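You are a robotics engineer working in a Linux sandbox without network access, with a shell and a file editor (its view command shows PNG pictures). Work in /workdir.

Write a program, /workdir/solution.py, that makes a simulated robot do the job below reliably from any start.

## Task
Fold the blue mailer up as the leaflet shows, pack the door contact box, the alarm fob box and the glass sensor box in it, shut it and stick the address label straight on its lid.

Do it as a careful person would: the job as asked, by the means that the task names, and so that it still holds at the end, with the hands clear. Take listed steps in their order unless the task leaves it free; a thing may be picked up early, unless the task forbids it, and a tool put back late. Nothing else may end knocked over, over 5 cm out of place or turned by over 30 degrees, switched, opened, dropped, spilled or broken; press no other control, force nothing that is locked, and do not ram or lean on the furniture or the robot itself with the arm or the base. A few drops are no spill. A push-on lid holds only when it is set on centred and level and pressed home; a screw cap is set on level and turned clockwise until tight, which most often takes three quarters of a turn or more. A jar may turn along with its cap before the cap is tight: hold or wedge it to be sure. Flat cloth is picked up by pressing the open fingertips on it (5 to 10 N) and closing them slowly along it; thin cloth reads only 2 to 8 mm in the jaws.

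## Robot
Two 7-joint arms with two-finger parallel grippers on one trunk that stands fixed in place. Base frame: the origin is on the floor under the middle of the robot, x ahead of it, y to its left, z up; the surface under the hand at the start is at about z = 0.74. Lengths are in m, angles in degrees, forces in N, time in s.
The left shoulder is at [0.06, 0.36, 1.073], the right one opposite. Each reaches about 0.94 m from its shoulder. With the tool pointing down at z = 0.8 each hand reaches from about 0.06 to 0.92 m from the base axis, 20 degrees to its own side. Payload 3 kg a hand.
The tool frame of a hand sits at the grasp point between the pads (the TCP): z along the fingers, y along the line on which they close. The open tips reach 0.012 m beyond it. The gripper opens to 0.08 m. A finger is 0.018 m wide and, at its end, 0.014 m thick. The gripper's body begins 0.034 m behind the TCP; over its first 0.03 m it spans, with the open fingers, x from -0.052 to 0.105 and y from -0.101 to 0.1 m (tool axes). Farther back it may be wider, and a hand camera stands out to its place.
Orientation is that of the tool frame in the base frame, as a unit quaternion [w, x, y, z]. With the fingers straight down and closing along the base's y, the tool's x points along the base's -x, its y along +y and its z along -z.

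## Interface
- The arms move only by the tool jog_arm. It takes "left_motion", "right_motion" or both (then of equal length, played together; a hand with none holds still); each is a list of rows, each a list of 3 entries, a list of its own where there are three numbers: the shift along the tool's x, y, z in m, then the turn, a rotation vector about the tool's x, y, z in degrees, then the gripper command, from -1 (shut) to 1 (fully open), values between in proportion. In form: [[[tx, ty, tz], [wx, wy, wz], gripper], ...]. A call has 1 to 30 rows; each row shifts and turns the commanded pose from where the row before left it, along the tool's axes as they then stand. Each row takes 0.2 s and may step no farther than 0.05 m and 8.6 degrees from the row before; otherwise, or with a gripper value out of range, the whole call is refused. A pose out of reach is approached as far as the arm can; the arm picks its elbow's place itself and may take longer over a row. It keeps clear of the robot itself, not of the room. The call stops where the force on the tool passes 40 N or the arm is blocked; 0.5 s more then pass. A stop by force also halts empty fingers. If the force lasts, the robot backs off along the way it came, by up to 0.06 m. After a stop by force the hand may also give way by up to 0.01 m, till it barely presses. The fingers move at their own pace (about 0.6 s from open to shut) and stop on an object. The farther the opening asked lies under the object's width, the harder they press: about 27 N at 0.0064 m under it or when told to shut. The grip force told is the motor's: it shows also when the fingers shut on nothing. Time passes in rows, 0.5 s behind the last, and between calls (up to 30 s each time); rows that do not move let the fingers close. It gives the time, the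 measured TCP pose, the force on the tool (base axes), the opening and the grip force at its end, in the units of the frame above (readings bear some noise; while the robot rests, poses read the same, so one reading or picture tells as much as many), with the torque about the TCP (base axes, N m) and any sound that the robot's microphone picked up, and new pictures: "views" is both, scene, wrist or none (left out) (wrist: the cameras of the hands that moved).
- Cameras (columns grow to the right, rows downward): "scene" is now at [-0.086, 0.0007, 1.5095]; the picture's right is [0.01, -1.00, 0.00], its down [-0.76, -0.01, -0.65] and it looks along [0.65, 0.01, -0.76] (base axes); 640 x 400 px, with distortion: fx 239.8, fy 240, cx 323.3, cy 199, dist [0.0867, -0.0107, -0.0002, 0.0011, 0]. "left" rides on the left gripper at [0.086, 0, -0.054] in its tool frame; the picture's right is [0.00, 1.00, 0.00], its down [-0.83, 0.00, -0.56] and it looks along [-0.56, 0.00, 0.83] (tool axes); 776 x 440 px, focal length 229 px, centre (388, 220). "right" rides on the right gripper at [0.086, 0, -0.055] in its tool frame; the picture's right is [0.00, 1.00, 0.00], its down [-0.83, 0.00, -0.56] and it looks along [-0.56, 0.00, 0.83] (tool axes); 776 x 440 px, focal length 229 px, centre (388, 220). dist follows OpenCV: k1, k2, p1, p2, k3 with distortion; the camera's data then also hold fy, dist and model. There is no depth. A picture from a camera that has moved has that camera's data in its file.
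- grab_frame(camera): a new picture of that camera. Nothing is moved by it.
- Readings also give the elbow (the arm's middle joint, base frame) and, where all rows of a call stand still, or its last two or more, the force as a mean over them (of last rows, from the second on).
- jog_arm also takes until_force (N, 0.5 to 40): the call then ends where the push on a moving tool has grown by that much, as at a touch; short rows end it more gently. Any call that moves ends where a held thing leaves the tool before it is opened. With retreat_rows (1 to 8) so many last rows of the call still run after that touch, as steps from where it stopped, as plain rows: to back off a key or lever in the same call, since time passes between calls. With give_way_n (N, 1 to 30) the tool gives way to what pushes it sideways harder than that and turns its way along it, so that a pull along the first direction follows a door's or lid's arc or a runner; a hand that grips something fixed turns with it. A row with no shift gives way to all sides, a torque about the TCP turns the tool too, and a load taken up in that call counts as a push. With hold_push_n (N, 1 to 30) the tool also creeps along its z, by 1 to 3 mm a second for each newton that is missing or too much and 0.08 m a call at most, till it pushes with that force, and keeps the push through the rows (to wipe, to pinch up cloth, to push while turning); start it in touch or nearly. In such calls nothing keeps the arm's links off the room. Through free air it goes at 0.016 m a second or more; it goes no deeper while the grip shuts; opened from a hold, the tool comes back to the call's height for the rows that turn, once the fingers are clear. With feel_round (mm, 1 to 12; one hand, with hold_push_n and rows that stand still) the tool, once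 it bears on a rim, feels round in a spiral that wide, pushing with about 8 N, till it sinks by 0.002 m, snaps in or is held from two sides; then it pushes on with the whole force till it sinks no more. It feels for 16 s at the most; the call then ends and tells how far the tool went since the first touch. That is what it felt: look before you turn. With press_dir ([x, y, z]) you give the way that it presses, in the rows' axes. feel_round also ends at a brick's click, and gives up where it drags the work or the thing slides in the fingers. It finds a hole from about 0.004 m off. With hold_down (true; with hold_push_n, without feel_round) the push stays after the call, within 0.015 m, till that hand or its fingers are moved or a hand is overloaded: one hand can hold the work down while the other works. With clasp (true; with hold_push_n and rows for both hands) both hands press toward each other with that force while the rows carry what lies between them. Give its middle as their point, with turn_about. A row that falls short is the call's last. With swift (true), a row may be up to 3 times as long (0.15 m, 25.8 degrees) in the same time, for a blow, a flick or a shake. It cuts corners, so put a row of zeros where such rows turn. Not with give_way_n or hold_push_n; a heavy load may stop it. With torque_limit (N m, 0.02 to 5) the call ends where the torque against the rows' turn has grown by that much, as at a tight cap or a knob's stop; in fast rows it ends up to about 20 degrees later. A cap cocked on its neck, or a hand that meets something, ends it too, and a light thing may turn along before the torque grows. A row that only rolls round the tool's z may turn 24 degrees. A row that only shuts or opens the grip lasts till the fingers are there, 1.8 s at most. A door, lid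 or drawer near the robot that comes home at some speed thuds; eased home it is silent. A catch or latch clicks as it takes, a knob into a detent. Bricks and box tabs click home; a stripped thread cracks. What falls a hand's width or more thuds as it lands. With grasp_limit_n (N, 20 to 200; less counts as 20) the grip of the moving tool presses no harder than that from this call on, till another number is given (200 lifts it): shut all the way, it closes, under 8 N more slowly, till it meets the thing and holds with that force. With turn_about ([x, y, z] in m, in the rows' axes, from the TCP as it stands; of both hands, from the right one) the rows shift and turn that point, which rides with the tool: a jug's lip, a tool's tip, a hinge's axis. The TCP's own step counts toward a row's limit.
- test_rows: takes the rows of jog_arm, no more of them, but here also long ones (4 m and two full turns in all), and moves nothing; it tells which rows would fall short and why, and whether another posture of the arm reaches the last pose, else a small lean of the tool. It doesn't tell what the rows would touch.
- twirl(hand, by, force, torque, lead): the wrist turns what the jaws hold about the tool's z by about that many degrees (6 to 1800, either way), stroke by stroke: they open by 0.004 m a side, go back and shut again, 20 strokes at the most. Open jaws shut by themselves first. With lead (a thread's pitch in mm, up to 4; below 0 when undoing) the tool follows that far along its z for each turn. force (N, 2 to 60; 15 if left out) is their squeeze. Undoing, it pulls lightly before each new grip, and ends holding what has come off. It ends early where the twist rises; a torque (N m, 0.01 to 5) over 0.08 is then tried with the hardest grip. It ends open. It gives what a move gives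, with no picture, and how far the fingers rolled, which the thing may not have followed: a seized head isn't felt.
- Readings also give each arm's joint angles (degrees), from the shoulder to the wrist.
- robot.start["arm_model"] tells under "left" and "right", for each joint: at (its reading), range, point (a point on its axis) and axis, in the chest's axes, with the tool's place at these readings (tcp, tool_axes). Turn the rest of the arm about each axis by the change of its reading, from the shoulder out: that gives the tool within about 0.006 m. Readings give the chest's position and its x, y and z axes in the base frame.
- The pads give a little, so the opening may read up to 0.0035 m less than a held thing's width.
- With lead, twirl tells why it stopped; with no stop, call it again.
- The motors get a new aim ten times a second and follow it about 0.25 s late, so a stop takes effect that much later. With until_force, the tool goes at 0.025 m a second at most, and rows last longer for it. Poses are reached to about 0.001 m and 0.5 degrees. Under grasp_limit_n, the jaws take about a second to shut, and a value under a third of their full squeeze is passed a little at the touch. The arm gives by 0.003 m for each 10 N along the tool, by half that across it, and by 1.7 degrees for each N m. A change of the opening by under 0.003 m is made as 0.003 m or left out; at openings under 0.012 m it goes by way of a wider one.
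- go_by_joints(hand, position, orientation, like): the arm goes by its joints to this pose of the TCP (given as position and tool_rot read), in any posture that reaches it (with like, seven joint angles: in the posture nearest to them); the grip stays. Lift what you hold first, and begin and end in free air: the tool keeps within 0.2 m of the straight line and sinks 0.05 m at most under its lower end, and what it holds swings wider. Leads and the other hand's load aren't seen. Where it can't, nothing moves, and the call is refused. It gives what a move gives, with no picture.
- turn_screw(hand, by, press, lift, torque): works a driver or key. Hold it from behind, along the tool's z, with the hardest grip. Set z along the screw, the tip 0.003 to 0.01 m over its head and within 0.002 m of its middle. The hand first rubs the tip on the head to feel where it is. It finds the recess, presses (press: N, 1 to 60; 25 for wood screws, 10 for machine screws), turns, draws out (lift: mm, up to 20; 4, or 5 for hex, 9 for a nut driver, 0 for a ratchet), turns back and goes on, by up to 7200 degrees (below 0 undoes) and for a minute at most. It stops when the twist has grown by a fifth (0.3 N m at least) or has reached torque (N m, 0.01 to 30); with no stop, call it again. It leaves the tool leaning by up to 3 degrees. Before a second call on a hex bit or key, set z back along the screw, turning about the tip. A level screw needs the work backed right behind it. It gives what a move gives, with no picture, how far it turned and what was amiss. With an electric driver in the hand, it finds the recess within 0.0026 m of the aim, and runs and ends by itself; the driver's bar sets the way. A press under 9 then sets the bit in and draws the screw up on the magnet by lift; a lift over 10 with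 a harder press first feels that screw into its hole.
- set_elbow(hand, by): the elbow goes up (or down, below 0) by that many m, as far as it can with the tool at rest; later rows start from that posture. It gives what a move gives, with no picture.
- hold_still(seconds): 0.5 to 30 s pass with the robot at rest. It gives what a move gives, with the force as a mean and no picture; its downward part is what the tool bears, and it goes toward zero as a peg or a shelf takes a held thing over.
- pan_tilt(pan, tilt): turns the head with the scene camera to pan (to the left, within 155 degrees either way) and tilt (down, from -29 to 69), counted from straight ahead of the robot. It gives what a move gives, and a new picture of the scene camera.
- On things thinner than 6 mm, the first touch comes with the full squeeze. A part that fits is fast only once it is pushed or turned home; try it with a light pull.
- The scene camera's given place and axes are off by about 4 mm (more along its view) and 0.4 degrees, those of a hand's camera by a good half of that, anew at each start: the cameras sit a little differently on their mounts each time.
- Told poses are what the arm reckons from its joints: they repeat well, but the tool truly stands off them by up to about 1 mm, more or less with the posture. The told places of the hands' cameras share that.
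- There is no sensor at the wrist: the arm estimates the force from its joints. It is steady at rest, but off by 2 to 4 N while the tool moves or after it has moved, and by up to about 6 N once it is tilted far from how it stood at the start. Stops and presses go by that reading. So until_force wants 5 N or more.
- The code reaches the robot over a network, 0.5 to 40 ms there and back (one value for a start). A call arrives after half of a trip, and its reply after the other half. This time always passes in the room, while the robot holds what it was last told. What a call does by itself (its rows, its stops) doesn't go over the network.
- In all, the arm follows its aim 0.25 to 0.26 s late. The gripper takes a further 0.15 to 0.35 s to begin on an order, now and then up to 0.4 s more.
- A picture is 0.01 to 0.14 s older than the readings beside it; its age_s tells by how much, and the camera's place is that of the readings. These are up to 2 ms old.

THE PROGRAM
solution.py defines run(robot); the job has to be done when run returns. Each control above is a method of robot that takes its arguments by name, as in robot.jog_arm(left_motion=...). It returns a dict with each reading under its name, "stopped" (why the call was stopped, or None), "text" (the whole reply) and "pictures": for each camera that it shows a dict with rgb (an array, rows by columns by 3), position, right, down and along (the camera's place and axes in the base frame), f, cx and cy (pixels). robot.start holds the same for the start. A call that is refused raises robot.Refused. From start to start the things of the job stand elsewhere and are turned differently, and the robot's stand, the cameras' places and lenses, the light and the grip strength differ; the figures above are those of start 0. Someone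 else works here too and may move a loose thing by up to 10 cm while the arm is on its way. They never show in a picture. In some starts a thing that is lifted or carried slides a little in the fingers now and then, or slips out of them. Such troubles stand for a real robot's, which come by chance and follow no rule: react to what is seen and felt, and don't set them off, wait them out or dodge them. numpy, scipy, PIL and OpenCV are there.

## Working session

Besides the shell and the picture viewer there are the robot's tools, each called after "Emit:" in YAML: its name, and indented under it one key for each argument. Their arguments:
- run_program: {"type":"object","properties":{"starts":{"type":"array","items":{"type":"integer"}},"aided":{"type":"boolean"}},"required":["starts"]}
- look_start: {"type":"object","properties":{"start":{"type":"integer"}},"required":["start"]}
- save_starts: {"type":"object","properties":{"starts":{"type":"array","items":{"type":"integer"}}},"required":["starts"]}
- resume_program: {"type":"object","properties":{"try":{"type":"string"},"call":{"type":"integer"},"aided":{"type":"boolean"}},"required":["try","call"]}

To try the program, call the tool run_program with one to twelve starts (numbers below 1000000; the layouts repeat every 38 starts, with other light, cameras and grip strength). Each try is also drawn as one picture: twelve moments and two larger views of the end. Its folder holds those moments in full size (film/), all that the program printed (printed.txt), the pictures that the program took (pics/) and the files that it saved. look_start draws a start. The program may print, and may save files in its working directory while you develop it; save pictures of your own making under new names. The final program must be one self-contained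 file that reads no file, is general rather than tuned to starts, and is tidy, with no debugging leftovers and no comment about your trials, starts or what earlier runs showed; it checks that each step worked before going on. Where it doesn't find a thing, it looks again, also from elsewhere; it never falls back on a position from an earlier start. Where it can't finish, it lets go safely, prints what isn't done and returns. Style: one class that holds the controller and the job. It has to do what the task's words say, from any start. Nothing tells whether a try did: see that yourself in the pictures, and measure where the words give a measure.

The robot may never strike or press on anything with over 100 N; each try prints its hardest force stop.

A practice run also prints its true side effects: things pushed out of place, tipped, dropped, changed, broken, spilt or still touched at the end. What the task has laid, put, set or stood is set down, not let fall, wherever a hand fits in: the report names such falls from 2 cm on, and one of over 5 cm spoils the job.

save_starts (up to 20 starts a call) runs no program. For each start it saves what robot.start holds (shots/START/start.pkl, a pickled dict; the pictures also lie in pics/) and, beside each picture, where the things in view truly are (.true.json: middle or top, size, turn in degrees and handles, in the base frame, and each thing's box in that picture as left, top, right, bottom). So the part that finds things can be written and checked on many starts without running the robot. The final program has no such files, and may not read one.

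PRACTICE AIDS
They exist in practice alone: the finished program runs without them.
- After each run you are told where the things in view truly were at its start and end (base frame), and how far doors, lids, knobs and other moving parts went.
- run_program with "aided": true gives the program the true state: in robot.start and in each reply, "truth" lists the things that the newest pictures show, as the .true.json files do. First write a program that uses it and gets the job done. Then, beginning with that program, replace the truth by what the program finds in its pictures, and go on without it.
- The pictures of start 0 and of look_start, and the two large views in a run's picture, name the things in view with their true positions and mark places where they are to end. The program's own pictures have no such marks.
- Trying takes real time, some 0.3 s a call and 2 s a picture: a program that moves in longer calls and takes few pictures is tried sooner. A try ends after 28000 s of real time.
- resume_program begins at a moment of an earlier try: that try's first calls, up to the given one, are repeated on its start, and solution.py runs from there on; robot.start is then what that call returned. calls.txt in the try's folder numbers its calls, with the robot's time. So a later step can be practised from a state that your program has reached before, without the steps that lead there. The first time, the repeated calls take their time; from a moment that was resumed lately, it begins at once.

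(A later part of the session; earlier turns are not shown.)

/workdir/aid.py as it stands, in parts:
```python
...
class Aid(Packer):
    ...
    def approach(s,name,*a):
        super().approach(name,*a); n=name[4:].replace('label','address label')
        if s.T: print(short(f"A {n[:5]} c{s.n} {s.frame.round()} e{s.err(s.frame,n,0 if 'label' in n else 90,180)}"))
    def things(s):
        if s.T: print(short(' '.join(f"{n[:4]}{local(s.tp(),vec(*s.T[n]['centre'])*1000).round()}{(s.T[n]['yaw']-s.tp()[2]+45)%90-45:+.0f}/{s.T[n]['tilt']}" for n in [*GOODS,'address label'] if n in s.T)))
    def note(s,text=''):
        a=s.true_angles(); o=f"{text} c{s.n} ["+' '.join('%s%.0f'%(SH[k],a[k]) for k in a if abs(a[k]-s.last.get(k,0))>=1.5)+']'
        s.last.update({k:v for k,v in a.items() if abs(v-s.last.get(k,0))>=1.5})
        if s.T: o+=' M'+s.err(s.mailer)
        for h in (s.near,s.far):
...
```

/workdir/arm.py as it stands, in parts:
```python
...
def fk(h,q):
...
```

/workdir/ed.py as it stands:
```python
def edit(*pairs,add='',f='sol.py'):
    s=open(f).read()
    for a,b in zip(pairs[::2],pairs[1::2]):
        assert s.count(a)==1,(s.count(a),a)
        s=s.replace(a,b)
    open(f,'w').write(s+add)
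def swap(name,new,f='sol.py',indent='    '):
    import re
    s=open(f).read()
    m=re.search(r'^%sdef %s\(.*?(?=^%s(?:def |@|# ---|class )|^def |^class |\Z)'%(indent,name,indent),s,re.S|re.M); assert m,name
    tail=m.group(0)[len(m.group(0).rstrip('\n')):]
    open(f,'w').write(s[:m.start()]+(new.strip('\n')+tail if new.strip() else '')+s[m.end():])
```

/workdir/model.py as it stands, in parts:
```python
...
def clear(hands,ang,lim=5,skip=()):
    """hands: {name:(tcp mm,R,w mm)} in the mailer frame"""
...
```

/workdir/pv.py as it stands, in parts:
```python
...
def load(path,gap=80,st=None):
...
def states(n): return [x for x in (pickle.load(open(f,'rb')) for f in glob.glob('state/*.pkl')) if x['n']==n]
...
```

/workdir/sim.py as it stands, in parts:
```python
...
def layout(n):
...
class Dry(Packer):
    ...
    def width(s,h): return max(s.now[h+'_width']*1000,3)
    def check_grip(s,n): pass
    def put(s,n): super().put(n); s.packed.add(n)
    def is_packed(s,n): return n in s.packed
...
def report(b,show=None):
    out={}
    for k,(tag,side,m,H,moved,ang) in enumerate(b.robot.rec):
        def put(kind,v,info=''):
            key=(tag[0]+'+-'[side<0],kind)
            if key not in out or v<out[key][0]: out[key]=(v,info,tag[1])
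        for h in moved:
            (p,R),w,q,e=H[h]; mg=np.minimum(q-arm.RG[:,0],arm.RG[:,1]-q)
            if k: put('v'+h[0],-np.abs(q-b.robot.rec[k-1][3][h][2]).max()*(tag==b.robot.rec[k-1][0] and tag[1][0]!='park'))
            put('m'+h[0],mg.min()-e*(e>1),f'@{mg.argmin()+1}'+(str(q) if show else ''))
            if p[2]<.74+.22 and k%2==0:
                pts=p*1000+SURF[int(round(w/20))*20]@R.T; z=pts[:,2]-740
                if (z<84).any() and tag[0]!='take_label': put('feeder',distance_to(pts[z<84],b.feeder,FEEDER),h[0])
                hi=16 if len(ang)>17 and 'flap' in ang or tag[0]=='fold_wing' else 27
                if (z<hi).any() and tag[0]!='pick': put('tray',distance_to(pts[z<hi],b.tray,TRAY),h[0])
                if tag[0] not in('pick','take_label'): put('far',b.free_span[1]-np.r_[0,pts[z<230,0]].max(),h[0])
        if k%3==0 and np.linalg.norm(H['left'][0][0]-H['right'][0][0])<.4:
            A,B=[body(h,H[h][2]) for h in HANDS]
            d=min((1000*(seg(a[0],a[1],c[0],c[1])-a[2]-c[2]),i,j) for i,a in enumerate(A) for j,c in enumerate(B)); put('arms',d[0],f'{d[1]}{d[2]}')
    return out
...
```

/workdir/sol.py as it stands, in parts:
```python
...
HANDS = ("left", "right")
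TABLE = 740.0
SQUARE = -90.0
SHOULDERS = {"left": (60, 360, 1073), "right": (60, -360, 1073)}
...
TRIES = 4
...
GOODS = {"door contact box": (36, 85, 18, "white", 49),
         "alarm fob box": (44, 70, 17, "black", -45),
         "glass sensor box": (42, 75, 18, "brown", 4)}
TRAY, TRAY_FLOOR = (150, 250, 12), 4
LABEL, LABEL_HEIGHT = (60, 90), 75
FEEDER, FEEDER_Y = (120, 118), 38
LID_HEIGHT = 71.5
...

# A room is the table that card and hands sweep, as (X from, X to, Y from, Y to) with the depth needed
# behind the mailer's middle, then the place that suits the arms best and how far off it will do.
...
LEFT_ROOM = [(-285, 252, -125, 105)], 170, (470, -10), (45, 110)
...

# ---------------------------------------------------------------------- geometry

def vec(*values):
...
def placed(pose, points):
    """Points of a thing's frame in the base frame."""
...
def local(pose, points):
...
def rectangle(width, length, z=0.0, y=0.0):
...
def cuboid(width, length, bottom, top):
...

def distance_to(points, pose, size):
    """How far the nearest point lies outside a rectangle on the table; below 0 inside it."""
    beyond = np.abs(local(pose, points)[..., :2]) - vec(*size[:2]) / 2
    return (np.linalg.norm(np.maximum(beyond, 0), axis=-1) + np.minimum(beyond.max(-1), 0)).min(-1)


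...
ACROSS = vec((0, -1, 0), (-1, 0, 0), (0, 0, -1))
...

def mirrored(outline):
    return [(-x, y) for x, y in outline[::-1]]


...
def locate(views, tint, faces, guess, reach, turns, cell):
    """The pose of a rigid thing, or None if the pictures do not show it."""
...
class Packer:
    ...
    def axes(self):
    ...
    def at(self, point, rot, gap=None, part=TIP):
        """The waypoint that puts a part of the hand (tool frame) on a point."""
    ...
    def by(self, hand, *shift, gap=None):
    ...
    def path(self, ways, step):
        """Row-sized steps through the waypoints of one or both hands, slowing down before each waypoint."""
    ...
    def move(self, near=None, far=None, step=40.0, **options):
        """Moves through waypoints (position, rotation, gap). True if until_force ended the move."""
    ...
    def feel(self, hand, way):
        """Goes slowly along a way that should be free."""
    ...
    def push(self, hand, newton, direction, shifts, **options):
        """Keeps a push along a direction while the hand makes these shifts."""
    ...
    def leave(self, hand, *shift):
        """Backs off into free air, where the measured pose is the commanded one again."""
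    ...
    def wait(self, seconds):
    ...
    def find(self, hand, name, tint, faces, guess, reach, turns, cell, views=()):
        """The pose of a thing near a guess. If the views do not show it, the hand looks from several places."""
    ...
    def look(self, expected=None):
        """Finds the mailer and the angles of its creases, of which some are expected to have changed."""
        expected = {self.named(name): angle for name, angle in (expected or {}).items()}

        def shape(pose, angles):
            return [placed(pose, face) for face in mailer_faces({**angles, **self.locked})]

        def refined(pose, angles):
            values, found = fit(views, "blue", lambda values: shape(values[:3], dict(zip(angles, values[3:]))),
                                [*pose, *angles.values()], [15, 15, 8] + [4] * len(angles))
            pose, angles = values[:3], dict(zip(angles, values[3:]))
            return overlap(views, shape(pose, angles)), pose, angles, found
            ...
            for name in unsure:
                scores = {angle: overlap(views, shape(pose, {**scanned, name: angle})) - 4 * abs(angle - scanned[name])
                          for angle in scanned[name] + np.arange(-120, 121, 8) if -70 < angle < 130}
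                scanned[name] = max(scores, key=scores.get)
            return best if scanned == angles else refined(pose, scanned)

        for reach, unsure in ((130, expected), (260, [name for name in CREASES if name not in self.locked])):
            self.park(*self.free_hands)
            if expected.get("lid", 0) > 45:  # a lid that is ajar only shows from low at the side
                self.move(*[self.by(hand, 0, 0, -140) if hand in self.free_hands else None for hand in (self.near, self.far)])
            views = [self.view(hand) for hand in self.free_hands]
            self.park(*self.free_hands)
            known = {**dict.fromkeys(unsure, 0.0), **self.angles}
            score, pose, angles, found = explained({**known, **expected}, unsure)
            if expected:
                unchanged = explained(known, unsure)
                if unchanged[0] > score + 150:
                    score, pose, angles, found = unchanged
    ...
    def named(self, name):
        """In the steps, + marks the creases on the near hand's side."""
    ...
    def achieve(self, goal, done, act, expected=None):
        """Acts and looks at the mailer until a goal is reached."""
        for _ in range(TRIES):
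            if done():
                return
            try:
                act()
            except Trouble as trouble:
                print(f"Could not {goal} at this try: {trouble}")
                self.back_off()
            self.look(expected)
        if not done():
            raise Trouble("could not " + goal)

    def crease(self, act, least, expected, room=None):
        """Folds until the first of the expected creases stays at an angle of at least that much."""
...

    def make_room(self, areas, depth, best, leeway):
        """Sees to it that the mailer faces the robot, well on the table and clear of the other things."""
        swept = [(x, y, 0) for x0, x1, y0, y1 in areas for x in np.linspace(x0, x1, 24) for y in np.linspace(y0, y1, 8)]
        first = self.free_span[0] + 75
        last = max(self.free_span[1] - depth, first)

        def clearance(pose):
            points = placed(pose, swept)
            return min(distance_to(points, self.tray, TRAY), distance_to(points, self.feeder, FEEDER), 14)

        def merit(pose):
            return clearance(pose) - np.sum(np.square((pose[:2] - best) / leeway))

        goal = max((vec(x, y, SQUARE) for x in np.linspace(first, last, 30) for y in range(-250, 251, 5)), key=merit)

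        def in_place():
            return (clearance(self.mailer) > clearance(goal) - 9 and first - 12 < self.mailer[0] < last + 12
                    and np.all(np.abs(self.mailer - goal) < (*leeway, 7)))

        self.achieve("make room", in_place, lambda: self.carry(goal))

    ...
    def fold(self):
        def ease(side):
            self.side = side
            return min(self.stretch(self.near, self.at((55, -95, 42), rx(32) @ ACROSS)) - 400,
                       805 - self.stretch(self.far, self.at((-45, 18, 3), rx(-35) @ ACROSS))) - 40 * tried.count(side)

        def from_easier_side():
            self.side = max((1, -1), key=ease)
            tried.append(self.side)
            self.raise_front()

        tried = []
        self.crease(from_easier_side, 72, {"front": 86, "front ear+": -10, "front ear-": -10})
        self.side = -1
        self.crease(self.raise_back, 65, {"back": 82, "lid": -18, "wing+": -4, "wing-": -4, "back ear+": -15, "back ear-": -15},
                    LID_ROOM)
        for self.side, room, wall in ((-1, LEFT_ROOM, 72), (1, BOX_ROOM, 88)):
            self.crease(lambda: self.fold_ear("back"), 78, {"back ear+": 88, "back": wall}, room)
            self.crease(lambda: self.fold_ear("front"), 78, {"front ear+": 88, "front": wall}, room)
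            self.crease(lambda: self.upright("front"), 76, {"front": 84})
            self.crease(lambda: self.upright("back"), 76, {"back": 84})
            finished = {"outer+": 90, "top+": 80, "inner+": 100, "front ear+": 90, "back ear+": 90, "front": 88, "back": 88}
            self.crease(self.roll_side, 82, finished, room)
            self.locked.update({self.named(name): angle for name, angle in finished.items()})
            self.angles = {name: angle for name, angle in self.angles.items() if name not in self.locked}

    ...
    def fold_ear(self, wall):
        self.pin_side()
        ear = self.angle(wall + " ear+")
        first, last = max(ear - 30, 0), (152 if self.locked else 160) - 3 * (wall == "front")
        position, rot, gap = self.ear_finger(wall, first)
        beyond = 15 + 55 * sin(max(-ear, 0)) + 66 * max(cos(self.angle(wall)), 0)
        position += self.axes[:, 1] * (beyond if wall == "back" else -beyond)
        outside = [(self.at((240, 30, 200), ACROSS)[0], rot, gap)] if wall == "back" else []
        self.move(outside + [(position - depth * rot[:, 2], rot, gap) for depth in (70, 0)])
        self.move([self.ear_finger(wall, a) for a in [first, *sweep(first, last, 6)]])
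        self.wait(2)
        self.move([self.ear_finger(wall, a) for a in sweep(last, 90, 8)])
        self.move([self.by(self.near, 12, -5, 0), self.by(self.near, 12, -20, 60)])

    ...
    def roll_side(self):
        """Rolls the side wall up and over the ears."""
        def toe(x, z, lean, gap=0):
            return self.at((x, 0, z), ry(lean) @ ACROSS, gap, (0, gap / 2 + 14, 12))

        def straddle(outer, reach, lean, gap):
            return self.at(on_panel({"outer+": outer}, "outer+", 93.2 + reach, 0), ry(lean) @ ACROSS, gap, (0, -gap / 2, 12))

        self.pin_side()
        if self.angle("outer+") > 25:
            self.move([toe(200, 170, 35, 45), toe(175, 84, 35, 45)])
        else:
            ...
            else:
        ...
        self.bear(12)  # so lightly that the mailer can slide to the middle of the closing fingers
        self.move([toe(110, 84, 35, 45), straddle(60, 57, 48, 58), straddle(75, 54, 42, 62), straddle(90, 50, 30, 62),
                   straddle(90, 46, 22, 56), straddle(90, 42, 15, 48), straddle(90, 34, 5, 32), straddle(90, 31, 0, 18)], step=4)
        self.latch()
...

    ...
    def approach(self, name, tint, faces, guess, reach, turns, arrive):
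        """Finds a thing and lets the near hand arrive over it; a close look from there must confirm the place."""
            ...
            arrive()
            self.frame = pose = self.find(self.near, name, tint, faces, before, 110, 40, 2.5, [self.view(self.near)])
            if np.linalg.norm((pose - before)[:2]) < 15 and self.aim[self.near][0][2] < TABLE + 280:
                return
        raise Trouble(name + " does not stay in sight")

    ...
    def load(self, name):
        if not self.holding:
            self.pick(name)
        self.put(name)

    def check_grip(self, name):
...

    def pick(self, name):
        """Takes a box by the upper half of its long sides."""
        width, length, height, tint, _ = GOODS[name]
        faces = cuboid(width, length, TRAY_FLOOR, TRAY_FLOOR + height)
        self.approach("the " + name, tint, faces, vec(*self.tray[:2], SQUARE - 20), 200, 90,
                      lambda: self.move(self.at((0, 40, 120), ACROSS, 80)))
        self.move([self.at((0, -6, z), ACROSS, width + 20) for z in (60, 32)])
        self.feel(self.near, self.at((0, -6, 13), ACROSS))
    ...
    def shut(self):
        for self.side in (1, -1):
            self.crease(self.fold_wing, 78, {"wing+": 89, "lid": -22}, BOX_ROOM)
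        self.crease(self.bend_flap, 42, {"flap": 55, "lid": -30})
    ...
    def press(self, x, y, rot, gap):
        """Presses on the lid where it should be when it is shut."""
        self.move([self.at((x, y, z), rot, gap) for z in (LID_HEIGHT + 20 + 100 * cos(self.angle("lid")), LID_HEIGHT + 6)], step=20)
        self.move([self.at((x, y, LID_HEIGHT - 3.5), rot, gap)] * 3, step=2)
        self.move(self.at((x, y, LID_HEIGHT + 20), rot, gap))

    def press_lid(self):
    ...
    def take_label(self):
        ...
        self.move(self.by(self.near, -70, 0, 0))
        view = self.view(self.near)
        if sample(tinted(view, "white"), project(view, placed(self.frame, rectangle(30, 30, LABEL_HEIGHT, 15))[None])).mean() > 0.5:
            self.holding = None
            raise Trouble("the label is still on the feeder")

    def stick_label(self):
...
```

Emit:
resume_program:
  try: "072_start102"
  call: 426
  aided: true

```text
start 102: the program crashed; ended at 1073 s after 1 calls; force stops 1, the hardest at 40 N; side effects: post label is still touched; picture: runs/075_start102/film.png
truly, at the start (base frame, m): blue mailer middle [0.452, 0.01, 0.741], turned -133.0 degrees; door contact box middle [0.549, 0.334, 0.753], turned 68.0 degrees; blue mailer inside top [0.454, 0.007, 0.743], turned -133.0 degrees; alarm fob box middle [0.475, 0.359, 0.752], turned 71.0 degrees; glass sensor box middle [0.401, 0.383, 0.753], turned 75.0 degrees; address label middle [0.515, -0.412, 0.815], turned -66.0 degrees; yellow pick tray middle [0.475, 0.359, 0.746], turned 71.0 degrees; blue mailer back wall middle [0.521, -0.055, 0.741], turned to -0.0 degrees (shut 90.0, open 0.0); blue mailer right back ear middle [0.44, -0.139, 0.741], turned to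 0.0 degrees (shut 90.0, open 0.0); blue mailer left front ear middle [0.463, 0.159, 0.741], turned to -0.0 degrees (shut 90.0, open 0.0); blue mailer right outer wall middle [0.363, -0.084, 0.741], turned to -0.0 degrees (shut 90.0, open 0.0); blue mailer lid middle [0.588, -0.118, 0.741], turned to -0.0 degrees (shut 90.0, open 0.0); blue mailer right lid wing middle [0.514, -0.197, 0.741], turned to 0.0 degrees (shut 90.0, open 0.0); blue mailer left back ear middle [0.599, 0.031, 0.741], turned to 0.0 degrees (shut 90.0, open 0.0); blue mailer right wall top middle [0.337, -0.112, 0.741], turned to 0.0 degrees (shut 90.0, open 0.0); blue mailer front wall middle [0.383, 0.074, 0.741], turned to 0.0 degrees (shut 90.0, open 0.0)
truly, at the end (base frame, m): address label middle [0.508, -0.338, 0.889], turned -66.0 degrees; label feeder middle [0.549, -0.397, 0.777], turned -66.0 degrees; blue mailer left wall top middle [0.462, 0.182, 0.813], turned to 86.9 degrees (shut 90.0, open 0.0); blue mailer left lid wing middle [0.462, 0.174, 0.787], turned to 89.1 degrees (shut 90.0, open 0.0); blue mailer left outer wall middle [0.462, 0.185, 0.777], turned to 89.6 degrees (shut 90.0, open 0.0); blue mailer left inner wall middle [0.462, 0.178, 0.778], turned to 92.6 degrees (shut 90.0, open 0.0); blue mailer lid middle [0.462, 0.091, 0.813], turned to 88.2 degrees (shut 90.0, open 0.0); blue mailer tuck flap middle [0.405, 0.092, 0.782], turned to 91.4 degrees (shut 90.0, open 0.0); blue mailer back wall middle [0.52, 0.091, 0.777], turned to 91.0 degrees (shut 90.0, open 0.0); blue mailer front wall middle [0.402, 0.092, 0.777], turned to 89.3 degrees (shut 90.0, open 0.0); yellow pick tray middle [0.474, 0.359, 0.746], turned 71.0 degrees; blue mailer right wall top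 middle [0.461, 0.001, 0.812], turned to 93.0 degrees (shut 90.0, open 0.0); blue mailer right lid wing middle [0.461, 0.009, 0.787], turned to 89.1 degrees (shut 90.0, open 0.0); blue mailer right inner wall middle [0.461, 0.005, 0.777], turned to 86.5 degrees (shut 90.0, open 0.0); blue mailer right outer wall middle [0.461, -0.002, 0.777], turned to 89.6 degrees (shut 90.0, open 0.0)
truly, parts that move: blue mailer back wall turns from 90 (shut) to 0 (open) degrees: -0 at the start, -0.1 to 91 on the way, 91 at the end; blue mailer right back ear turns from 90 (shut) to 0 (open) degrees: 0 at the start, -27.6 to 155.6 on the way, 89.5 at the end; blue mailer left front ear turns from 90 (shut) to 0 (open) degrees: -0 at the start, -24.1 to 163.7 on the way, 89.5 at the end; blue mailer right outer wall turns from 90 (shut) to 0 (open) degrees: -0 at the start, -2.4 to 90.4 on the way, 89.6 at the end; blue mailer lid turns from 90 (shut) to 0 (open) degrees: -0 at the start, -67.8 to 88.2 on the way, 88.2 at the end; blue mailer right lid wing turns from 90 (shut) to 0 (open) degrees: 0 at the start, 0 to 158.9 on the way, 89.1 at the end; blue mailer left back ear turns from 90 (shut) to 0 (open) degrees: 0 at the start, -27.6 to 156.9 on the way, 89.5 at the end; blue mailer right wall top turns from 90 (shut) to 0 (open) degrees: 0 at the start, -0.2 to 94.1 on the way, 93 at the end
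resumed 426 10734.0 10733
n 426
L stick_label c427 0.94 e[0.4 -1 -1.4] L99/88 Rt80/93 Ri100/86 Rw94/89 Lt80/87 Li100/93
Traceback (most recent call last):
  File "/workdir/aid.py", line 101, in run
    try: f(b)
         ~^^^
  File "solution.py", line 11, in job
    b.move=move; b.label()
                 ~~~~~~~^^
  File "/workdir/sol.py", line 1150, in label
    self.achieve("stick the label on", self.is_labelled, self.stick_label)
    ~~~~~~~~~~~~^^^^^^^^^^^^^^^^^^^^^^^^^^^^^^^^^^^^^^^^^^^^^^^^^^^^^^^^^^
  File "/workdir/sol.py", line 705, in achieve
    act()
    ~~~^^
  File "/workdir/sol.py", line 1198, in stick_label
    self.look()
    ~~~~~~~~~^^
  File "/workdir/aid.py", line 58, in look
    if w[:1] not in(['pin'],['make_room'],['put']): s.save()
                                                    ~~~~~~^^
  File "/workdir/aid.py", line 90, in save
    pickle.dump({k:v for k,v in s.__dict__.items() if k not in ('robot','now','trace','stop','chunk')}|{'views':[{k:(v.astype(np.float16) if k=='colour' else v) for k,v in w.items() if k not in('blue','white','black','brown')} for w in s.views]},open(f'/workdir/state/{s.key()}.pkl','wb'))
    ~~~~~~~~~~~^^^^^^^^^^^^^^^^^^^^^^^^^^^^^^^^^^^^^^^^^^^^^^^^^^^^^^^^^^^^^^^^^^^^^^^^^^^^^^^^^^^^^^^^^^^^^^^^^^^^^^^^^^^^^^^^^^^^^^^^^^^^^^^^^^^^^^^^^^^^^^^^^^^^^^^^^^^^^^^^^^^^^^^^^^^^^^^^^^^^^^^^^^^^^^^^^^^^^^^^^^^^^^^^^^^^^^^^^^^^^^^^^^^^^^^^^^^^^^^^^^^^^^^^^^^^^^^^^^^^^^^^^^^^^^^^^^
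AttributeError: Can't get local object 'job.<locals>.move'
```

```bash
cd /workdir; ls runs | tail -4
```

```text
072_start97
073_start96
074_start97
075_start102
```

```bash
cd /workdir && head -12 runs/074_start97/printed.txt | cut -c1-250; python3 jl.py 074 97 372 377;  python3 jl.py 074 97 427 468; sed -i "s/if k not in ('robot','now','trace','stop','chunk')/if k not in ('robot','now','trace','stop','chunk','move')/" aid.py; ls -t state | head -30 | while read f; do [ -s state/$f ] || echo empty $f; done; ls -lt state | head -3
```

```text
resumed 371 9444.0 _9444
n 371
tuck:1125 c373 [Li94 Rb90 B90 Lt85 Rw89 L-30 Ro90 Lb90 Rt95 Lw88 Ri85 Lo90 F90 Rf90 Lf90 T54] M[-0.3 -0.4 -0.4] l[26.4 145.3 195.5] f[0 -1 2] w55 r[-69.3 -38.1 66.1] f[3 -3 30] w6
tuck:1126 c374 [T116] M[-0.3 -0.4 -0.4] l[26.5 109.8 162] f[1 0 6] w55
tuck:1127 c375 [L14] M[-0.3 -0.4 -0.4] l[26.2 15.5 143.5] f[2 2 4] w56
tuck:1128 c376 [T124] M[2.9 5.5 -3.4] l[27.4 11.4 143.5] f[1 2 0] w49 r[-68.6 -38.3 65.5] f[3 -3 28] w6
tuck:1128 c377 [Rw92 T140] M[5.9 11.1 -7.4] l[26.3 10.2 146.3] f[2 3 0] w36 r[-69.9 -38.6 65.7] f[1 -5 29] w6
tuck:1128 c378 [Rw89 T135] M[6 12.1 -7.4] l[26.6 7.3 146.6] f[4 9 2] w39 r[-69.5 -38.7 65.7] f[2 -5 30] w6
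tuck:1129 c379 [T137] M[7.7 13.7 -9.4] l[26.8 4.8 145.2] f[2 3 -1] w40 r[-68.9 -38.8 65.6] f[3 -5 28] w6
tuck:1129 c380 [Rw87 T146] M[5.2 26.1 -15.4] l[26.7 -6.8 136.7] f[1 2 5] w38 r[-71.5 -39.6 64.2] f[1 -1 -1] w6
Could not tuck the flap in at this try: stopped in row 13 (left hand): the force on the tool passed its limit at 42 N (the readings are from after the stop); the commanded pose is now the measured one
at c380 [] M[5.2 26.1 -15.4] l[26.7 -6.8 136.7] f[1 2 5] w38
372 pin:543 jog_arm r6 hold_pus l[-1,1,1] r[-3,3,30] 
373 tuck:1125 jog_arm l15 l[-1,0,2] r[-3,4,30] 
374 tuck:1126 jog_arm l13 l[0,1,6] r[-2,4,30] 
375 tuck:1127 jog_arm l24 l[2,2,4] r[-3,4,30] 
376 tuck:1128 jog_arm l8 l[2,1,0] r[-3,4,28] stopped in row 4 (left hand): th
377 tuck:1128 jog_arm l5 l[3,2,0] r[-5,1,29] stopped in row 5 (left hand): th
428 pin:547 jog_arm l16 l[0,2,0] r[1,0,0] 
429 pin:548 jog_arm l1 until_fo l[0,1,0] r[0,0,-1] 
430 pin:550 jog_arm l4 l[1,2,0] r[1,0,0] 
431 pin:551 jog_arm l6 hold_pus l[-5,2,28] r[1,1,0] 
432 stick_label:1200 jog_arm r14 l[-4,3,26] r[1,1,1] 
433 stick_label:1201 jog_arm r23 l[-4,3,26] r[2,1,1] 
434 stick_label:1204 jog_arm r6 l[-5,3,27] r[2,0,1] 
435 stick_label:1205 jog_arm r12 l[-4,3,26] r[0,-1,0] 
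436 stick_label:1206 jog_arm r11 l[-4,3,25] r[-2,-2,7] 
437 stick_label:1207 jog_arm r16 l[-2,5,26] r[-1,-2,8] 
438 stick_label:1208 jog_arm r11 l[-3,5,27] r[0,1,0] 
439 park:534 jog_arm r14 l[-3,5,27] r[0,2,0] 
440 swing_arm:513 go_by_j  hand l[-2,4,27] r[1,2,0] 
441 unpin:567 jog_arm l4 l[0,1,0] r[0,1,0] 
442 unpin:568 jog_arm l7 l[2,0,0] r[1,1,1] 
443 park:534 jog_arm l13 l[-1,1,0] r[0,1,1] 
446 label:1152 jog_arm r18 l[-1,2,0] r[1,0,1] 
447 label:1152 jog_arm r7 l[-1,2,0] r[-2,-4,12] 
448 label:1152 jog_arm r4 l[0,2,0] r[0,0,1] 
449 label:1152 jog_arm r4 l[-1,2,0] r[0,1,0] 
450 label:1152 jog_arm r7 l[-1,2,0] r[-3,-3,13] 
451 label:1152 jog_arm r4 l[-1,2,0] r[0,0,0] 
452 label:1152 jog_arm r4 l[-1,2,0] r[1,0,2] 
453 label:1152 jog_arm r7 l[-1,2,0] r[-1,-4,16] 
454 label:1152 jog_arm r4 l[0,2,0] r[0,0,0] 
455 park:534 jog_arm r16 l[1,2,0] r[2,0,1] 
456 label:1153 jog_arm r8 l8 l[0,2,1] r[0,1,1] 
459 park:534 jog_arm r12 l12 l[0,1,0] r[2,2,0] 
460 press_lid:1144 jog_arm r20 l[-1,0,0] r[-1,0,3] 
461 press_lid:1144 jog_arm r7 l[0,0,-1] r[-3,-2,10] 
462 press_lid:1144 jog_arm r4 l[-1,0,0] r[-1,0,0] 
463 park:534 jog_arm r21 l[0,0,0] r[0,1,0] 
464 label:1154 jog_arm r8 l8 l[0,1,1] r[0,1,2] 
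467 park:534 jog_arm r12 l12 l[0,0,1] r[1,0,0] 
468 press_lid:1144 jog_arm r20 l[0,0,0] r[-1,1,1] 
total 788560
-rw-r--r-- 1 agent agent 3422351 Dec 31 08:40 4681_2467_10494_4897_-3442_9201_10734.pkl
-rw-r--r-- 1 agent agent 6837665 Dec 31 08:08 4301_2815_10514_4468_-255_10512_12103.pkl
```

```bash
cd /workdir && rm state/4681_2467_10494_4897_-3442_9201_10734.pkl; cat > t31.py <<'E'
from pv import *
import arm,sim
for q4 in (174,172,170,165):
    p,R,P,A=arm.fk('left',vec(-33,-36,71,q4,90,51,-51)); print(q4,np.linalg.norm(p*1000-210*R[:,2]-SHOULDERS['left']))
s=[x for x in states(85) if abs(x['mailer'][0]-354)<6][0]; print(s['tray'],s['feeder'],s['free_span']); L=sim.layout(24); print(L['yellow pick tray'],L['feeder'])
swept=[(x,y,0) for x0,x1,y0,y1 in LEFT_ROOM[0] for x in np.linspace(x0,x1,24) for y in np.linspace(y0,y1,8)]
for x in (410,430,450,470,490):
    print(x,[ (y,round(distance_to(placed((x,y,-90),swept),s['tray'],TRAY)),round(distance_to(placed((x,y,-90),swept),s['feeder'],FEEDER))) for y in (45,55,65,75)])
E
python3 t31.py
```

```text
174 251.67869635512034
172 262.44379564561376
170 273.3441001234138
165 301.01055443481226
[ 477.  486. -151.] [ 502. -273.  -76.] (np.float64(236.04677849166734), np.float64(702.6643852151499))
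[ 477.  494. -152.] [ 502. -272.  -75.]
410 [(45, 15, 1), (55, 6, 10), (65, -3, 20), (75, -12, 30)]
430 [(45, 11, -4), (55, 2, 5), (65, -3, 15), (75, -8, 25)]
450 [(45, 18, -1), (55, 9, 8), (65, 1, 17), (75, -8, 25)]
470 [(45, 12, -4), (55, 3, 4), (65, -6, 13), (75, -14, 23)]
490 [(45, 13, -3), (55, 7, 7), (65, 2, 16), (75, -5, 26)]
```

```bash
cd /workdir && cat > e74.py <<'E'
from ed import *
s=open('sol.py').read()
a=s.index('# A room is the table'); b=s.index('# ---------------------------------------------------------------------- geometry')
s=s[:a]+'''# Creases that the cameras do not see from their usual places, and the shift of the hands that shows them.
VIEWPOINTS = {"lid": (0, 0, -140), "back ear+": (0, -70, -50), "front ear+": (0, 70, -50)}

# A room is the table that card and hands sweep, as (X from, X to, Y from, Y to), with the depth needed behind
# the mailer's middle, the least x that the arms can work at, the place that suits them best and how far off it will do.
LID_ROOM = [(-285, 252, -70, 105), (-240, 205, 105, 265)], 330, 0, (470, -10), (45, 110)
LEFT_ROOM = [(-285, 252, -125, 105)], 170, 450, (470, -10), (45, 110)
RIGHT_ROOM = [(-100, 370, -125, 75), (-100, 275, 75, 280)], 220, 440, (465, 60), (30, 70)
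BOX_ROOM = [(-150, 250, -125, 0), (-205, 250, 0, 170)], 220, 440, (465, 60), (35, 90)


'''+s[b:]
open('sol.py','w').write(s)
edit('''        expected = {self.named(name): angle for name, angle in (expected or {}).items()}
''','''        shift = VIEWPOINTS.get(next(iter(expected or {}), None))
        expected = {self.named(name): angle for name, angle in (expected or {}).items()}
''',
'''            if expected.get("lid", 0) > 45:  # a lid that is ajar only shows from low at the side
                self.move(*[self.by(hand, 0, 0, -140) if''','''            if shift:
                self.move(*[self.by(hand, *shift) if''',
'''    def make_room(self, areas, depth, best, leeway):''','''    def make_room(self, areas, depth, nearest, best, leeway):''',
'''        swept = [(x, y, 0) for x0, x1, y0, y1 in areas for x in np.linspace(x0, x1, 24) for y in np.linspace(y0, y1, 8)]
        first = self.free_span[0] + 75
''','''        others = np.concatenate([placed(self.tray, border(*TRAY[:2])), placed(self.feeder, border(*FEEDER))])
        first = max(self.free_span[0] + 75, nearest)
''',
'''            points = placed(pose, swept)
            return min(distance_to(points, self.tray, TRAY), distance_to(points, self.feeder, FEEDER), 14)
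''','''            return min(14, *(distance_to(others, pose, area) for area in areas))
''',
'''def distance_to(points, pose, size):
    """How far the nearest point lies outside a rectangle on the table; below 0 inside it."""
    beyond = np.abs(local(pose, points)[..., :2]) - vec(*size[:2]) / 2
''','''def border(width, length):
    corners = rectangle(width, length)
    return np.linspace(corners, np.roll(corners, 1, 0), 30).reshape(-1, 3)


def distance_to(points, pose, area):
    """How far the nearest point lies outside an area (X from, X to, Y from, Y to) of a frame; below 0 inside it."""
    points = local(pose, points)[..., :2]
    beyond = np.maximum(area[::2] - points, points - area[1::2])
''',
'''(1, BOX_ROOM, 88)''','''(1, RIGHT_ROOM, 88)''',
'''straddle(75, 54, 42, 62), straddle(90, 50, 30, 62),
                   straddle(90, 46, 22, 56), straddle(90, 42, 15, 48), straddle(90, 34, 5, 32),''','''straddle(75, 54, 42, 62), straddle(88, 50, 30, 62),
                   straddle(88, 46, 22, 56), straddle(88, 42, 15, 48), straddle(89, 34, 5, 32),''',
'''            self.frame = pose = self.find(self.near, name, tint, faces, before, 110, 40, 2.5, [self.view(self.near)])
            if np.linalg.norm((pose - before)[:2]) < 15 and self.aim[self.near][0][2] < TABLE + 280:
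                return
''','''            view = self.view(self.near)
            self.frame = pose = self.find(self.near, name, tint, faces, before, 110, 40, 2.5, [view])
            if np.linalg.norm((pose - before)[:2]) < 15 and self.aim[self.near][0][2] < TABLE + 280:
                return view
''',
'''        if not self.holding:
            self.pick(name)
''','''        if not self.holding:
            self.make_room(*BOX_ROOM)
            self.pick(name)
''',
'''        faces = cuboid(width, length, TRAY_FLOOR, TRAY_FLOOR + height)
        self.approach("the " + name, tint, faces, vec(*self.tray[:2], SQUARE - 20), 200, 90,
                      lambda: self.move(self.at((0, 40, 120), ACROSS, 80)))
''','''        for _ in range(TRIES):
            view = self.approach("the " + name, tint, in_tray(name), vec(*self.tray[:2], SQUARE - 20), 200, 90,
                                 lambda: self.move(self.at((0, 40, 120), ACROSS, 80)))
            shift = self.crowding(name, view)
            if abs(shift) < 6:
                break
            self.move([self.at((0, 0, z), ACROSS, 0) for z in (80, 40)])
            self.feel(self.near, self.at((0, 0, TRAY_FLOOR + height + 3), ACROSS))
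            self.push(self.near, 7, (0, 0, -1), [(0, 0, 0)] * 8 + [(shift / 16, 0, 0)] * 16)
            self.leave(self.near, 0, 0, 90)
''',
'''        """Takes a box by the upper half of its long sides."""
        width, length, height, tint, _ = GOODS[name]
''','''        """Takes a box by the upper half of its long sides. If another one is in the way, it is first slid clear."""
        width, _, height, tint, _ = GOODS[name]
''',
'''    def pick(self, name):''','''    def crowding(self, name, view):
        """How far a box should slide along X to leave room for a finger between it and those that are packed later."""
        names, half, shift = list(GOODS), GOODS[name][0] / 2, 0
        for other in names[names.index(name) + 1:]:
            pose = locate([view], GOODS[other][3], in_tray(other), self.frame, 110, 40, 2.5)
            if pose is not None:
                gap = distance_to(placed(pose, border(*GOODS[other][:2])), self.frame, (-half, half, -18, 6))
                if gap > -3:
                    shift += max(32 - gap, 0) * np.sign(self.axes[:2, 0] @ (self.frame - pose)[:2])
        return shift

    def pick(self, name):''',
'''def mirrored(outline):''','''def in_tray(name):
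    width, length, height, *_ = GOODS[name]
    return cuboid(width, length, TRAY_FLOOR, TRAY_FLOOR + height)


def mirrored(outline):''',
'''        """Presses on the lid where it should be when it is shut."""''','''        """Presses on the lid where it should be when it is shut, and lets go so slowly that it does not jump up."""''',
'''step=2)
        self.move(self.at((x, y, LID_HEIGHT + 20), rot, gap))''','''step=2)
        self.wait(1)
        self.move(self.at((x, y, LID_HEIGHT + 3), rot, gap), step=0.4)
        self.move(self.at((x, y, LID_HEIGHT + 20), rot, gap))''',
'''        self.wait(2)
        self.leave(self.near, 0, 0, 70)''','''        self.wait(2)
        self.move(self.by(self.near, 0, 0, 6), step=0.5)
        self.leave(self.near, 0, 0, 70)''',
'''        for self.side in (1, -1):
            self.crease(self.fold_wing, 78, {"wing+": 89, "lid": -22}, BOX_ROOM)''','''        for self.side in (1, -1):
            self.crease(self.fold_wing, 78, {"wing+": 89, "lid": -22}, BOX_ROOM)''')
edit('distance_to(pts[z<84],b.feeder,FEEDER)','distance_to(pts[z<84],b.feeder,(-60,60,-59,59))','distance_to(pts[z<hi],b.tray,TRAY)','distance_to(pts[z<hi],b.tray,(-75,75,-125,125))',
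"    def check_grip(s,n): pass","    def check_grip(s,n): pass\n    def crowding(s,n,v): return 0",f='sim.py')
edit("super().approach(name,*a); n=","v=super().approach(name,*a); n=","""0 if 'label' in n else 90,180)}"))
""","""0 if 'label' in n else 90,180)}"))
        return v
    def crowding(s,n,v):
        c=super().crowding(n,v)
        if c: print('crowd',round(c))
        return c
""",f='aid.py')
E
python3 e74.py && timeout 500 python3 sim.py | sed -E 's/raise_front[+-] arms [0-9]+_[0-9]+:[0-9]+;? ?//; s/fold_earb. arms [12][0-9]_[0-9]+:[0-9]+;? ?//g' | cut -c1-330
```

```text
0 [537 -74 -111] [462 -85] [466 60] [466 -10] 925s | 
1 [513 -159 -61] [459 -155] [467 30] [467 -75] 923s | 
2 [543  88 -109] [461 65] [466 175] [466 85] 936s | 
3 [533 107 -105] [464  0] [466 60] 908s | 
4 [461 -162 -104] [446 -95] [464 60] [464 -25] 930s | 
5 [527 -77 -98] [450 -105] [465 60] [465 -35] 925s | 
6 [577 50 -96] [468 45] [465 115] 913s | 
7 [492 -126 -100] [474 -90] [465 60] [465 -5] 927s | 
8 [431  38 -111] [409 20] [471 25] [466 145] [466 60] 955s | 
9 [524 -81 -115] [470 -100] [464 60] [464 -15] 929s | 
10 [490 -38 -74] [471 -50] [465 65] [465 25] 918s | 
11 [558 -83 -122] [507 -45] [507 60] [507 -10] 930s | look- ml -248_@4:549; look- arms -27_13:549; tuck- arms -48_33:1165; tuck- vl -56_:1161; tuck- ml -267_@4:1164
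12 [468 -73 -90] [448 -45] [465 70] [465 35] 920s | 
13 [466 -38 -96] [409 -45] [456 -50] [465 80] [465 20] 953s | 
14 [558 -49 -60] [469 -60] [469 60] [469 20] 924s | 
15 [478  40 -108] [462 15] [463 125] 910s | 
16 [478 41 -84] [459 45] [454 140] [463 60] 923s | 
17 [597 -140 -111] [469 -100] [467 40] [467 -65] 925s | 
18 [581 91 -79] [521  5] [521 110] 914s | 
19 [506 -48 -77] [470 -30] [462 75] [462 30] 928s | 
20 [535  30 -110] [444 10] [446 100] [466 70] 921s | carry+ feeder 3_r:582; raise_back- feeder 3_r:563; fold_earb- feeder 3_r:558; fold_earb- tray 5_l:930; fold_earf- feeder 3_r:558; uprightf- feeder 3_r:558; uprightb- feeder 3_r:558; roll_side- feeder 3_r:558
21 [370 -11 -80] [352 -5] [470  5] [465 130] 939s | raise_front- vl -37_:836; fold_wing+ far -46_r:1109; fold_wing- far -50_l:1109; bend_flap- far -28_l:1131; tuck- far -68_l:1160
22 [437 -11 -77] [423 -10] [468 -10] [466 95] 945s | pick- vl -35_:1067
23 [476 -42 -86] [417 -40] [450 -40] [467 85] [458 15] 955s | 
24 [391  45 -113] [371 50] [470 60] [466 185] [466 70] 956s | fold_wing+ far -31_r:1109; fold_wing+ feeder 3_r:1113; fold_wing- far -36_l:1109; tuck- far -53_l:1160
25 [558 -27 -138] [470 -140] [465 45] [465 -60] 928s | look- ml -260_@4:549; look- arms -43_13:549; tuck- arms -62_33:1167; tuck- vl -31_:1161; tuck- ml -256_@4:1164
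26 [452  10 -133] [394 -30] [461 -55] [464 60] [464 25] 963s | carry- vr -40_:583; tuck- far -29_l:1160
27 [484 -84 -67] [440 -95] [463 60] [463 -20] 930s | 
28 [503 -16 -70] [472 -35] [467 80] [467 45] 920s | 
29 [574 39 -93] [515 -10] [515 60] 905s | 
30 [519 -74 -72] [458 -80] [464 60] [464 -20] 924s | 
31 [441 -110 -74] [413 -135] [530 -130] [466 50] [466 -25] 955s | 
32 [492 -68 -70] [453 -55] [465 60] [465 -10] 924s | 
33 [545 42 -57] [470 20] [463 90] 915s | look+ mr -214_@7:549; raise_front+ vr -46_:840; raise_front+ mr -46_@5:840; 
34 [561  46 -103] [469 -10] [463 60] 906s | 
35 [556 -55 -72] [469 -95] [462 60] [469 -5] 927s | 
36 [499 -23 -72] [470 -20] [466 105] [466 50] 930s | pick- vl -50_:1067
37 [575 -14 -118] [468 10] [455 95] 905s | 
```

```bash
cd /workdir && cat > t32.py <<'E'
from pv import *
import glob,os
class R: start={h+k:x for h in HANDS for k,x in (('_position',[0,0,1]),('_tool_rot',[0,0,1,0]),('_width',.08))}
b=Packer(R); b.side=-1
for run,n in (('072_start109',301),('072_start93',243),('072_start102',292),('072_start97',271),('072_start96',386),('072_start88',245)):
    s=[x for x in states(n)][0]
    for f in sorted(glob.glob(f'runs/{run}/pics/*_left.png')):
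        j=json.load(open(f[:-4]+'.json'))
        if j['position'][2]<.96 and j['position'][1]>.2 and j['along'][2]<-.8:
            v=load(f[:-4],80,s)
            for name in GOODS:
                p=locate([v],GOODS[name][3],in_tray(name),vec(*s['tray'][:2],-110),200,90,2.5)
                if p is not None: break
            if p is None: continue
            b.frame=p; print(run,os.path.basename(f),name[:5],p.round(),round(b.crowding(name,v),1),[None if q is None else local(p,(*q[:2],0))[:2].round().tolist() for q in (locate([v],GOODS[o][3],in_tray(o),p,110,40,2.5) for o in GOODS if o!=name)])
E
python3 t32.py
```

```text
072_start109 353_left.png door  [685. 406. -15.] 0.0 [[-78.0, -3.0], None]
072_start109 365_left.png door  [ 655.  425. -195.] 28.1 [[44.0, 13.0], None]
072_start109 377_left.png door  [ 655.  425. -195.] 28.0 [[44.0, 12.0], None]
072_start109 389_left.png door  [ 655.  425. -195.] 21.3 [[50.0, 13.0], None]
072_start93 292_left.png door  [644. 243. -47.] 0.0 [[-78.0, -4.0], [-156.0, -8.0]]
072_start93 310_left.png alarm [588. 297. -44.] 0.0 [None, [-79.0, -1.0]]
072_start93 328_left.png alarm [ 515.  512. -178.] 0 [None, None]
072_start102 345_left.png door  [549. 333. -22.] 0.0 [[-79.0, -4.0], None]
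072_start102 364_left.png alarm [ 476.  358. -199.] 0.0 [None, [80.0, 0.0]]
072_start102 382_left.png glass [ 401.  382. -196.] 0 [None, None]
072_start97 323_left.png door  [ 488.  495. -137.] 0.0 [[78.0, 4.0], None]
072_start97 341_left.png alarm [ 433.  440. -134.] 0 [None, None]
072_start97 359_left.png glass [ 380.  383. -130.] 0 [None, None]
072_start96 444_left.png door  [527. 358. -76.] 0.0 [[-79.0, -4.0], None]
072_start96 462_left.png alarm [503. 433. -73.] 0.0 [None, [-79.0, -0.0]]
072_start96 480_left.png glass [480. 508. -70.] 0 [None, None]
072_start88 296_left.png door  [515. 311. -86.] 0.0 [[-79.0, -4.0], None]
```

```bash
cd /workdir && cat > e75.py <<'E'
from ed import *
edit('''RIGHT_ROOM = [(-100, 370, -125, 75), (-100, 275, 75, 280)], 220, 440, (465, 60), (30, 70)
BOX_ROOM = [(-150, 250, -125, 0), (-205, 250, 0, 170)], 220, 440, (465, 60), (35, 90)
''','''RIGHT_ROOM = [(-100, 370, -125, 75), (-100, 275, 75, 280)], 220, 440, (465, 80), (30, 60)
BOX_ROOM = [(-95, 150, -65, 150), (-148, 148, 58, 105)], 170, 440, (465, 80), (50, 110)
''',
'''{"wing+": 89, "lid": -22}, BOX_ROOM)''','''{"wing+": 89, "lid": -22}, RIGHT_ROOM)''',
'''    def make_room(self, areas, depth, nearest, best, leeway):''','''    def make_room(self, areas, depth, nearest, best, leeway, at_tray=(TRAY[:2],)):''',
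'''np.concatenate([placed(self.tray, border(*TRAY[:2])), placed(self.feeder, border(*FEEDER))])''',
'''np.concatenate([placed(self.tray, border(*size)) for size in at_tray] + [placed(self.feeder, border(*FEEDER))])''',
'''            self.make_room(*BOX_ROOM)''','''            self.make_room(*BOX_ROOM, at_tray=PICKING)''',
'''TRAY, TRAY_FLOOR = (150, 250, 12), 4
''','''TRAY, TRAY_FLOOR = (150, 250, 12), 4
PICKING = (64, 366), (240, 205)  # what the hand's body and its camera sweep around the tray's middle
''')
E
python3 e75.py && timeout 500 python3 sim.py | sed -E 's/raise_front[+-] arms [0-9]+_[0-9]+:[0-9]+;? ?//; s/fold_earb. arms [12][0-9]_[0-9]+:[0-9]+;? ?//g' | cut -c1-330
```

```text
0 [537 -74 -111] [462 -85] [466 80] [465 30] 925s | 
1 [513 -159 -61] [459 -155] [467 30] [463 -60] [467 30] 941s | 
2 [543  88 -109] [461 65] [466 175] 918s | 
3 [533 107 -105] [464  0] [466 80] 910s | 
4 [461 -162 -104] [446 -95] [464 75] [463 -5] [464 75] 951s | 
5 [527 -77 -98] [450 -105] [465 70] [480 35] 923s | 
6 [577 50 -96] [468 45] [465 115] 913s | 
7 [492 -126 -100] [474 -90] [465 80] [467 15] [465 80] 948s | 
8 [431  38 -111] [409 20] [471 25] [466 145] 935s | 
9 [524 -81 -115] [470 -100] [464 80] [467 -5] [464 80] 951s | 
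10 [490 -38 -74] [471 -50] [465 80] 904s | 
11 [558 -83 -122] [507 -45] [507 80] [507 60] 926s | 
12 [468 -73 -90] [448 -45] [465 80] [463 40] [465 80] 941s | 
13 [466 -38 -96] [409 -45] [456 -50] [465 80] 937s | 
14 [558 -49 -60] [469 -60] [469 80] [469 35] 924s | 
15 [478  40 -108] [462 15] [463 125] 910s | 
16 [478 41 -84] [459 45] [454 140] 908s | 
17 [597 -140 -111] [469 -100] [467 40] [451 -10] 926s | 
18 [581 91 -79] [521  5] [521 110] 914s | 
19 [506 -48 -77] [470 -30] [462 80] [462 60] [462 80] 948s | 
20 [535  30 -110] [444 10] [446 100] [465 80] [446 100] 940s | carry+ feeder 3_r:583; raise_back- feeder 3_r:564; fold_earb- feeder 3_r:559; fold_earb- tray 5_l:931; fold_earf- feeder 3_r:559; uprightf- feeder 3_r:559; uprightb- feeder 3_r:559; roll_side- feeder 3_r:559
21 [370 -11 -80] [352 -5] [470  5] [465 130] 939s | raise_front- vl -37_:837; fold_wing+ far -46_r:1110; fold_wing- far -50_l:1110; bend_flap- far -28_l:1132; tuck- far -68_l:1161
22 [437 -11 -77] [423 -10] [468 -10] [466 95] 945s | pick- vl -35_:1068
23 [476 -42 -86] [417 -40] [450 -40] [467 85] [465 25] [467 85] 974s | 
24 [391  45 -113] [371 50] [470 60] [466 185] [465 80] [466 185] 977s | fold_wing+ far -30_r:1110; fold_wing- far -34_l:1110; tuck- far -55_l:1161
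25 [558 -27 -138] [470 -140] [465 45] [494 -5] 921s | 
26 [452  10 -133] [394 -30] [461 -55] [464 80] [464 50] 964s | carry- vr -40_:584; tuck- far -29_l:1161; stick_label+ mr -214_@3:1246; stick_label+ arms 19_00:1240
27 [484 -84 -67] [440 -95] [463 80] [465 -5] [463 80] 952s | 
28 [503 -16 -70] [472 -35] [467 80] 905s | 
29 [574 39 -93] [515 -10] [515 80] 902s | 
30 [519 -74 -72] [458 -80] [464 80] [463  5] [464 80] 945s | 
31 [441 -110 -74] [413 -135] [530 -130] [466 50] [475 20] 956s | 
32 [492 -68 -70] [453 -55] [465 80] [467 45] 922s | 
33 [545 42 -57] [470 20] [463 90] 915s | look+ mr -214_@7:550; raise_front+ vr -46_:841; raise_front+ mr -46_@5:841; 
34 [561  46 -103] [469 -10] [463 80] 910s | 
35 [556 -55 -72] [469 -95] [462 80] [467 35] 928s | 
36 [499 -23 -72] [470 -20] [466 105] [468 65] [466 105] 950s | pick- vl -50_:1068
37 [575 -14 -118] [468 10] [455 95] 905s | 
```

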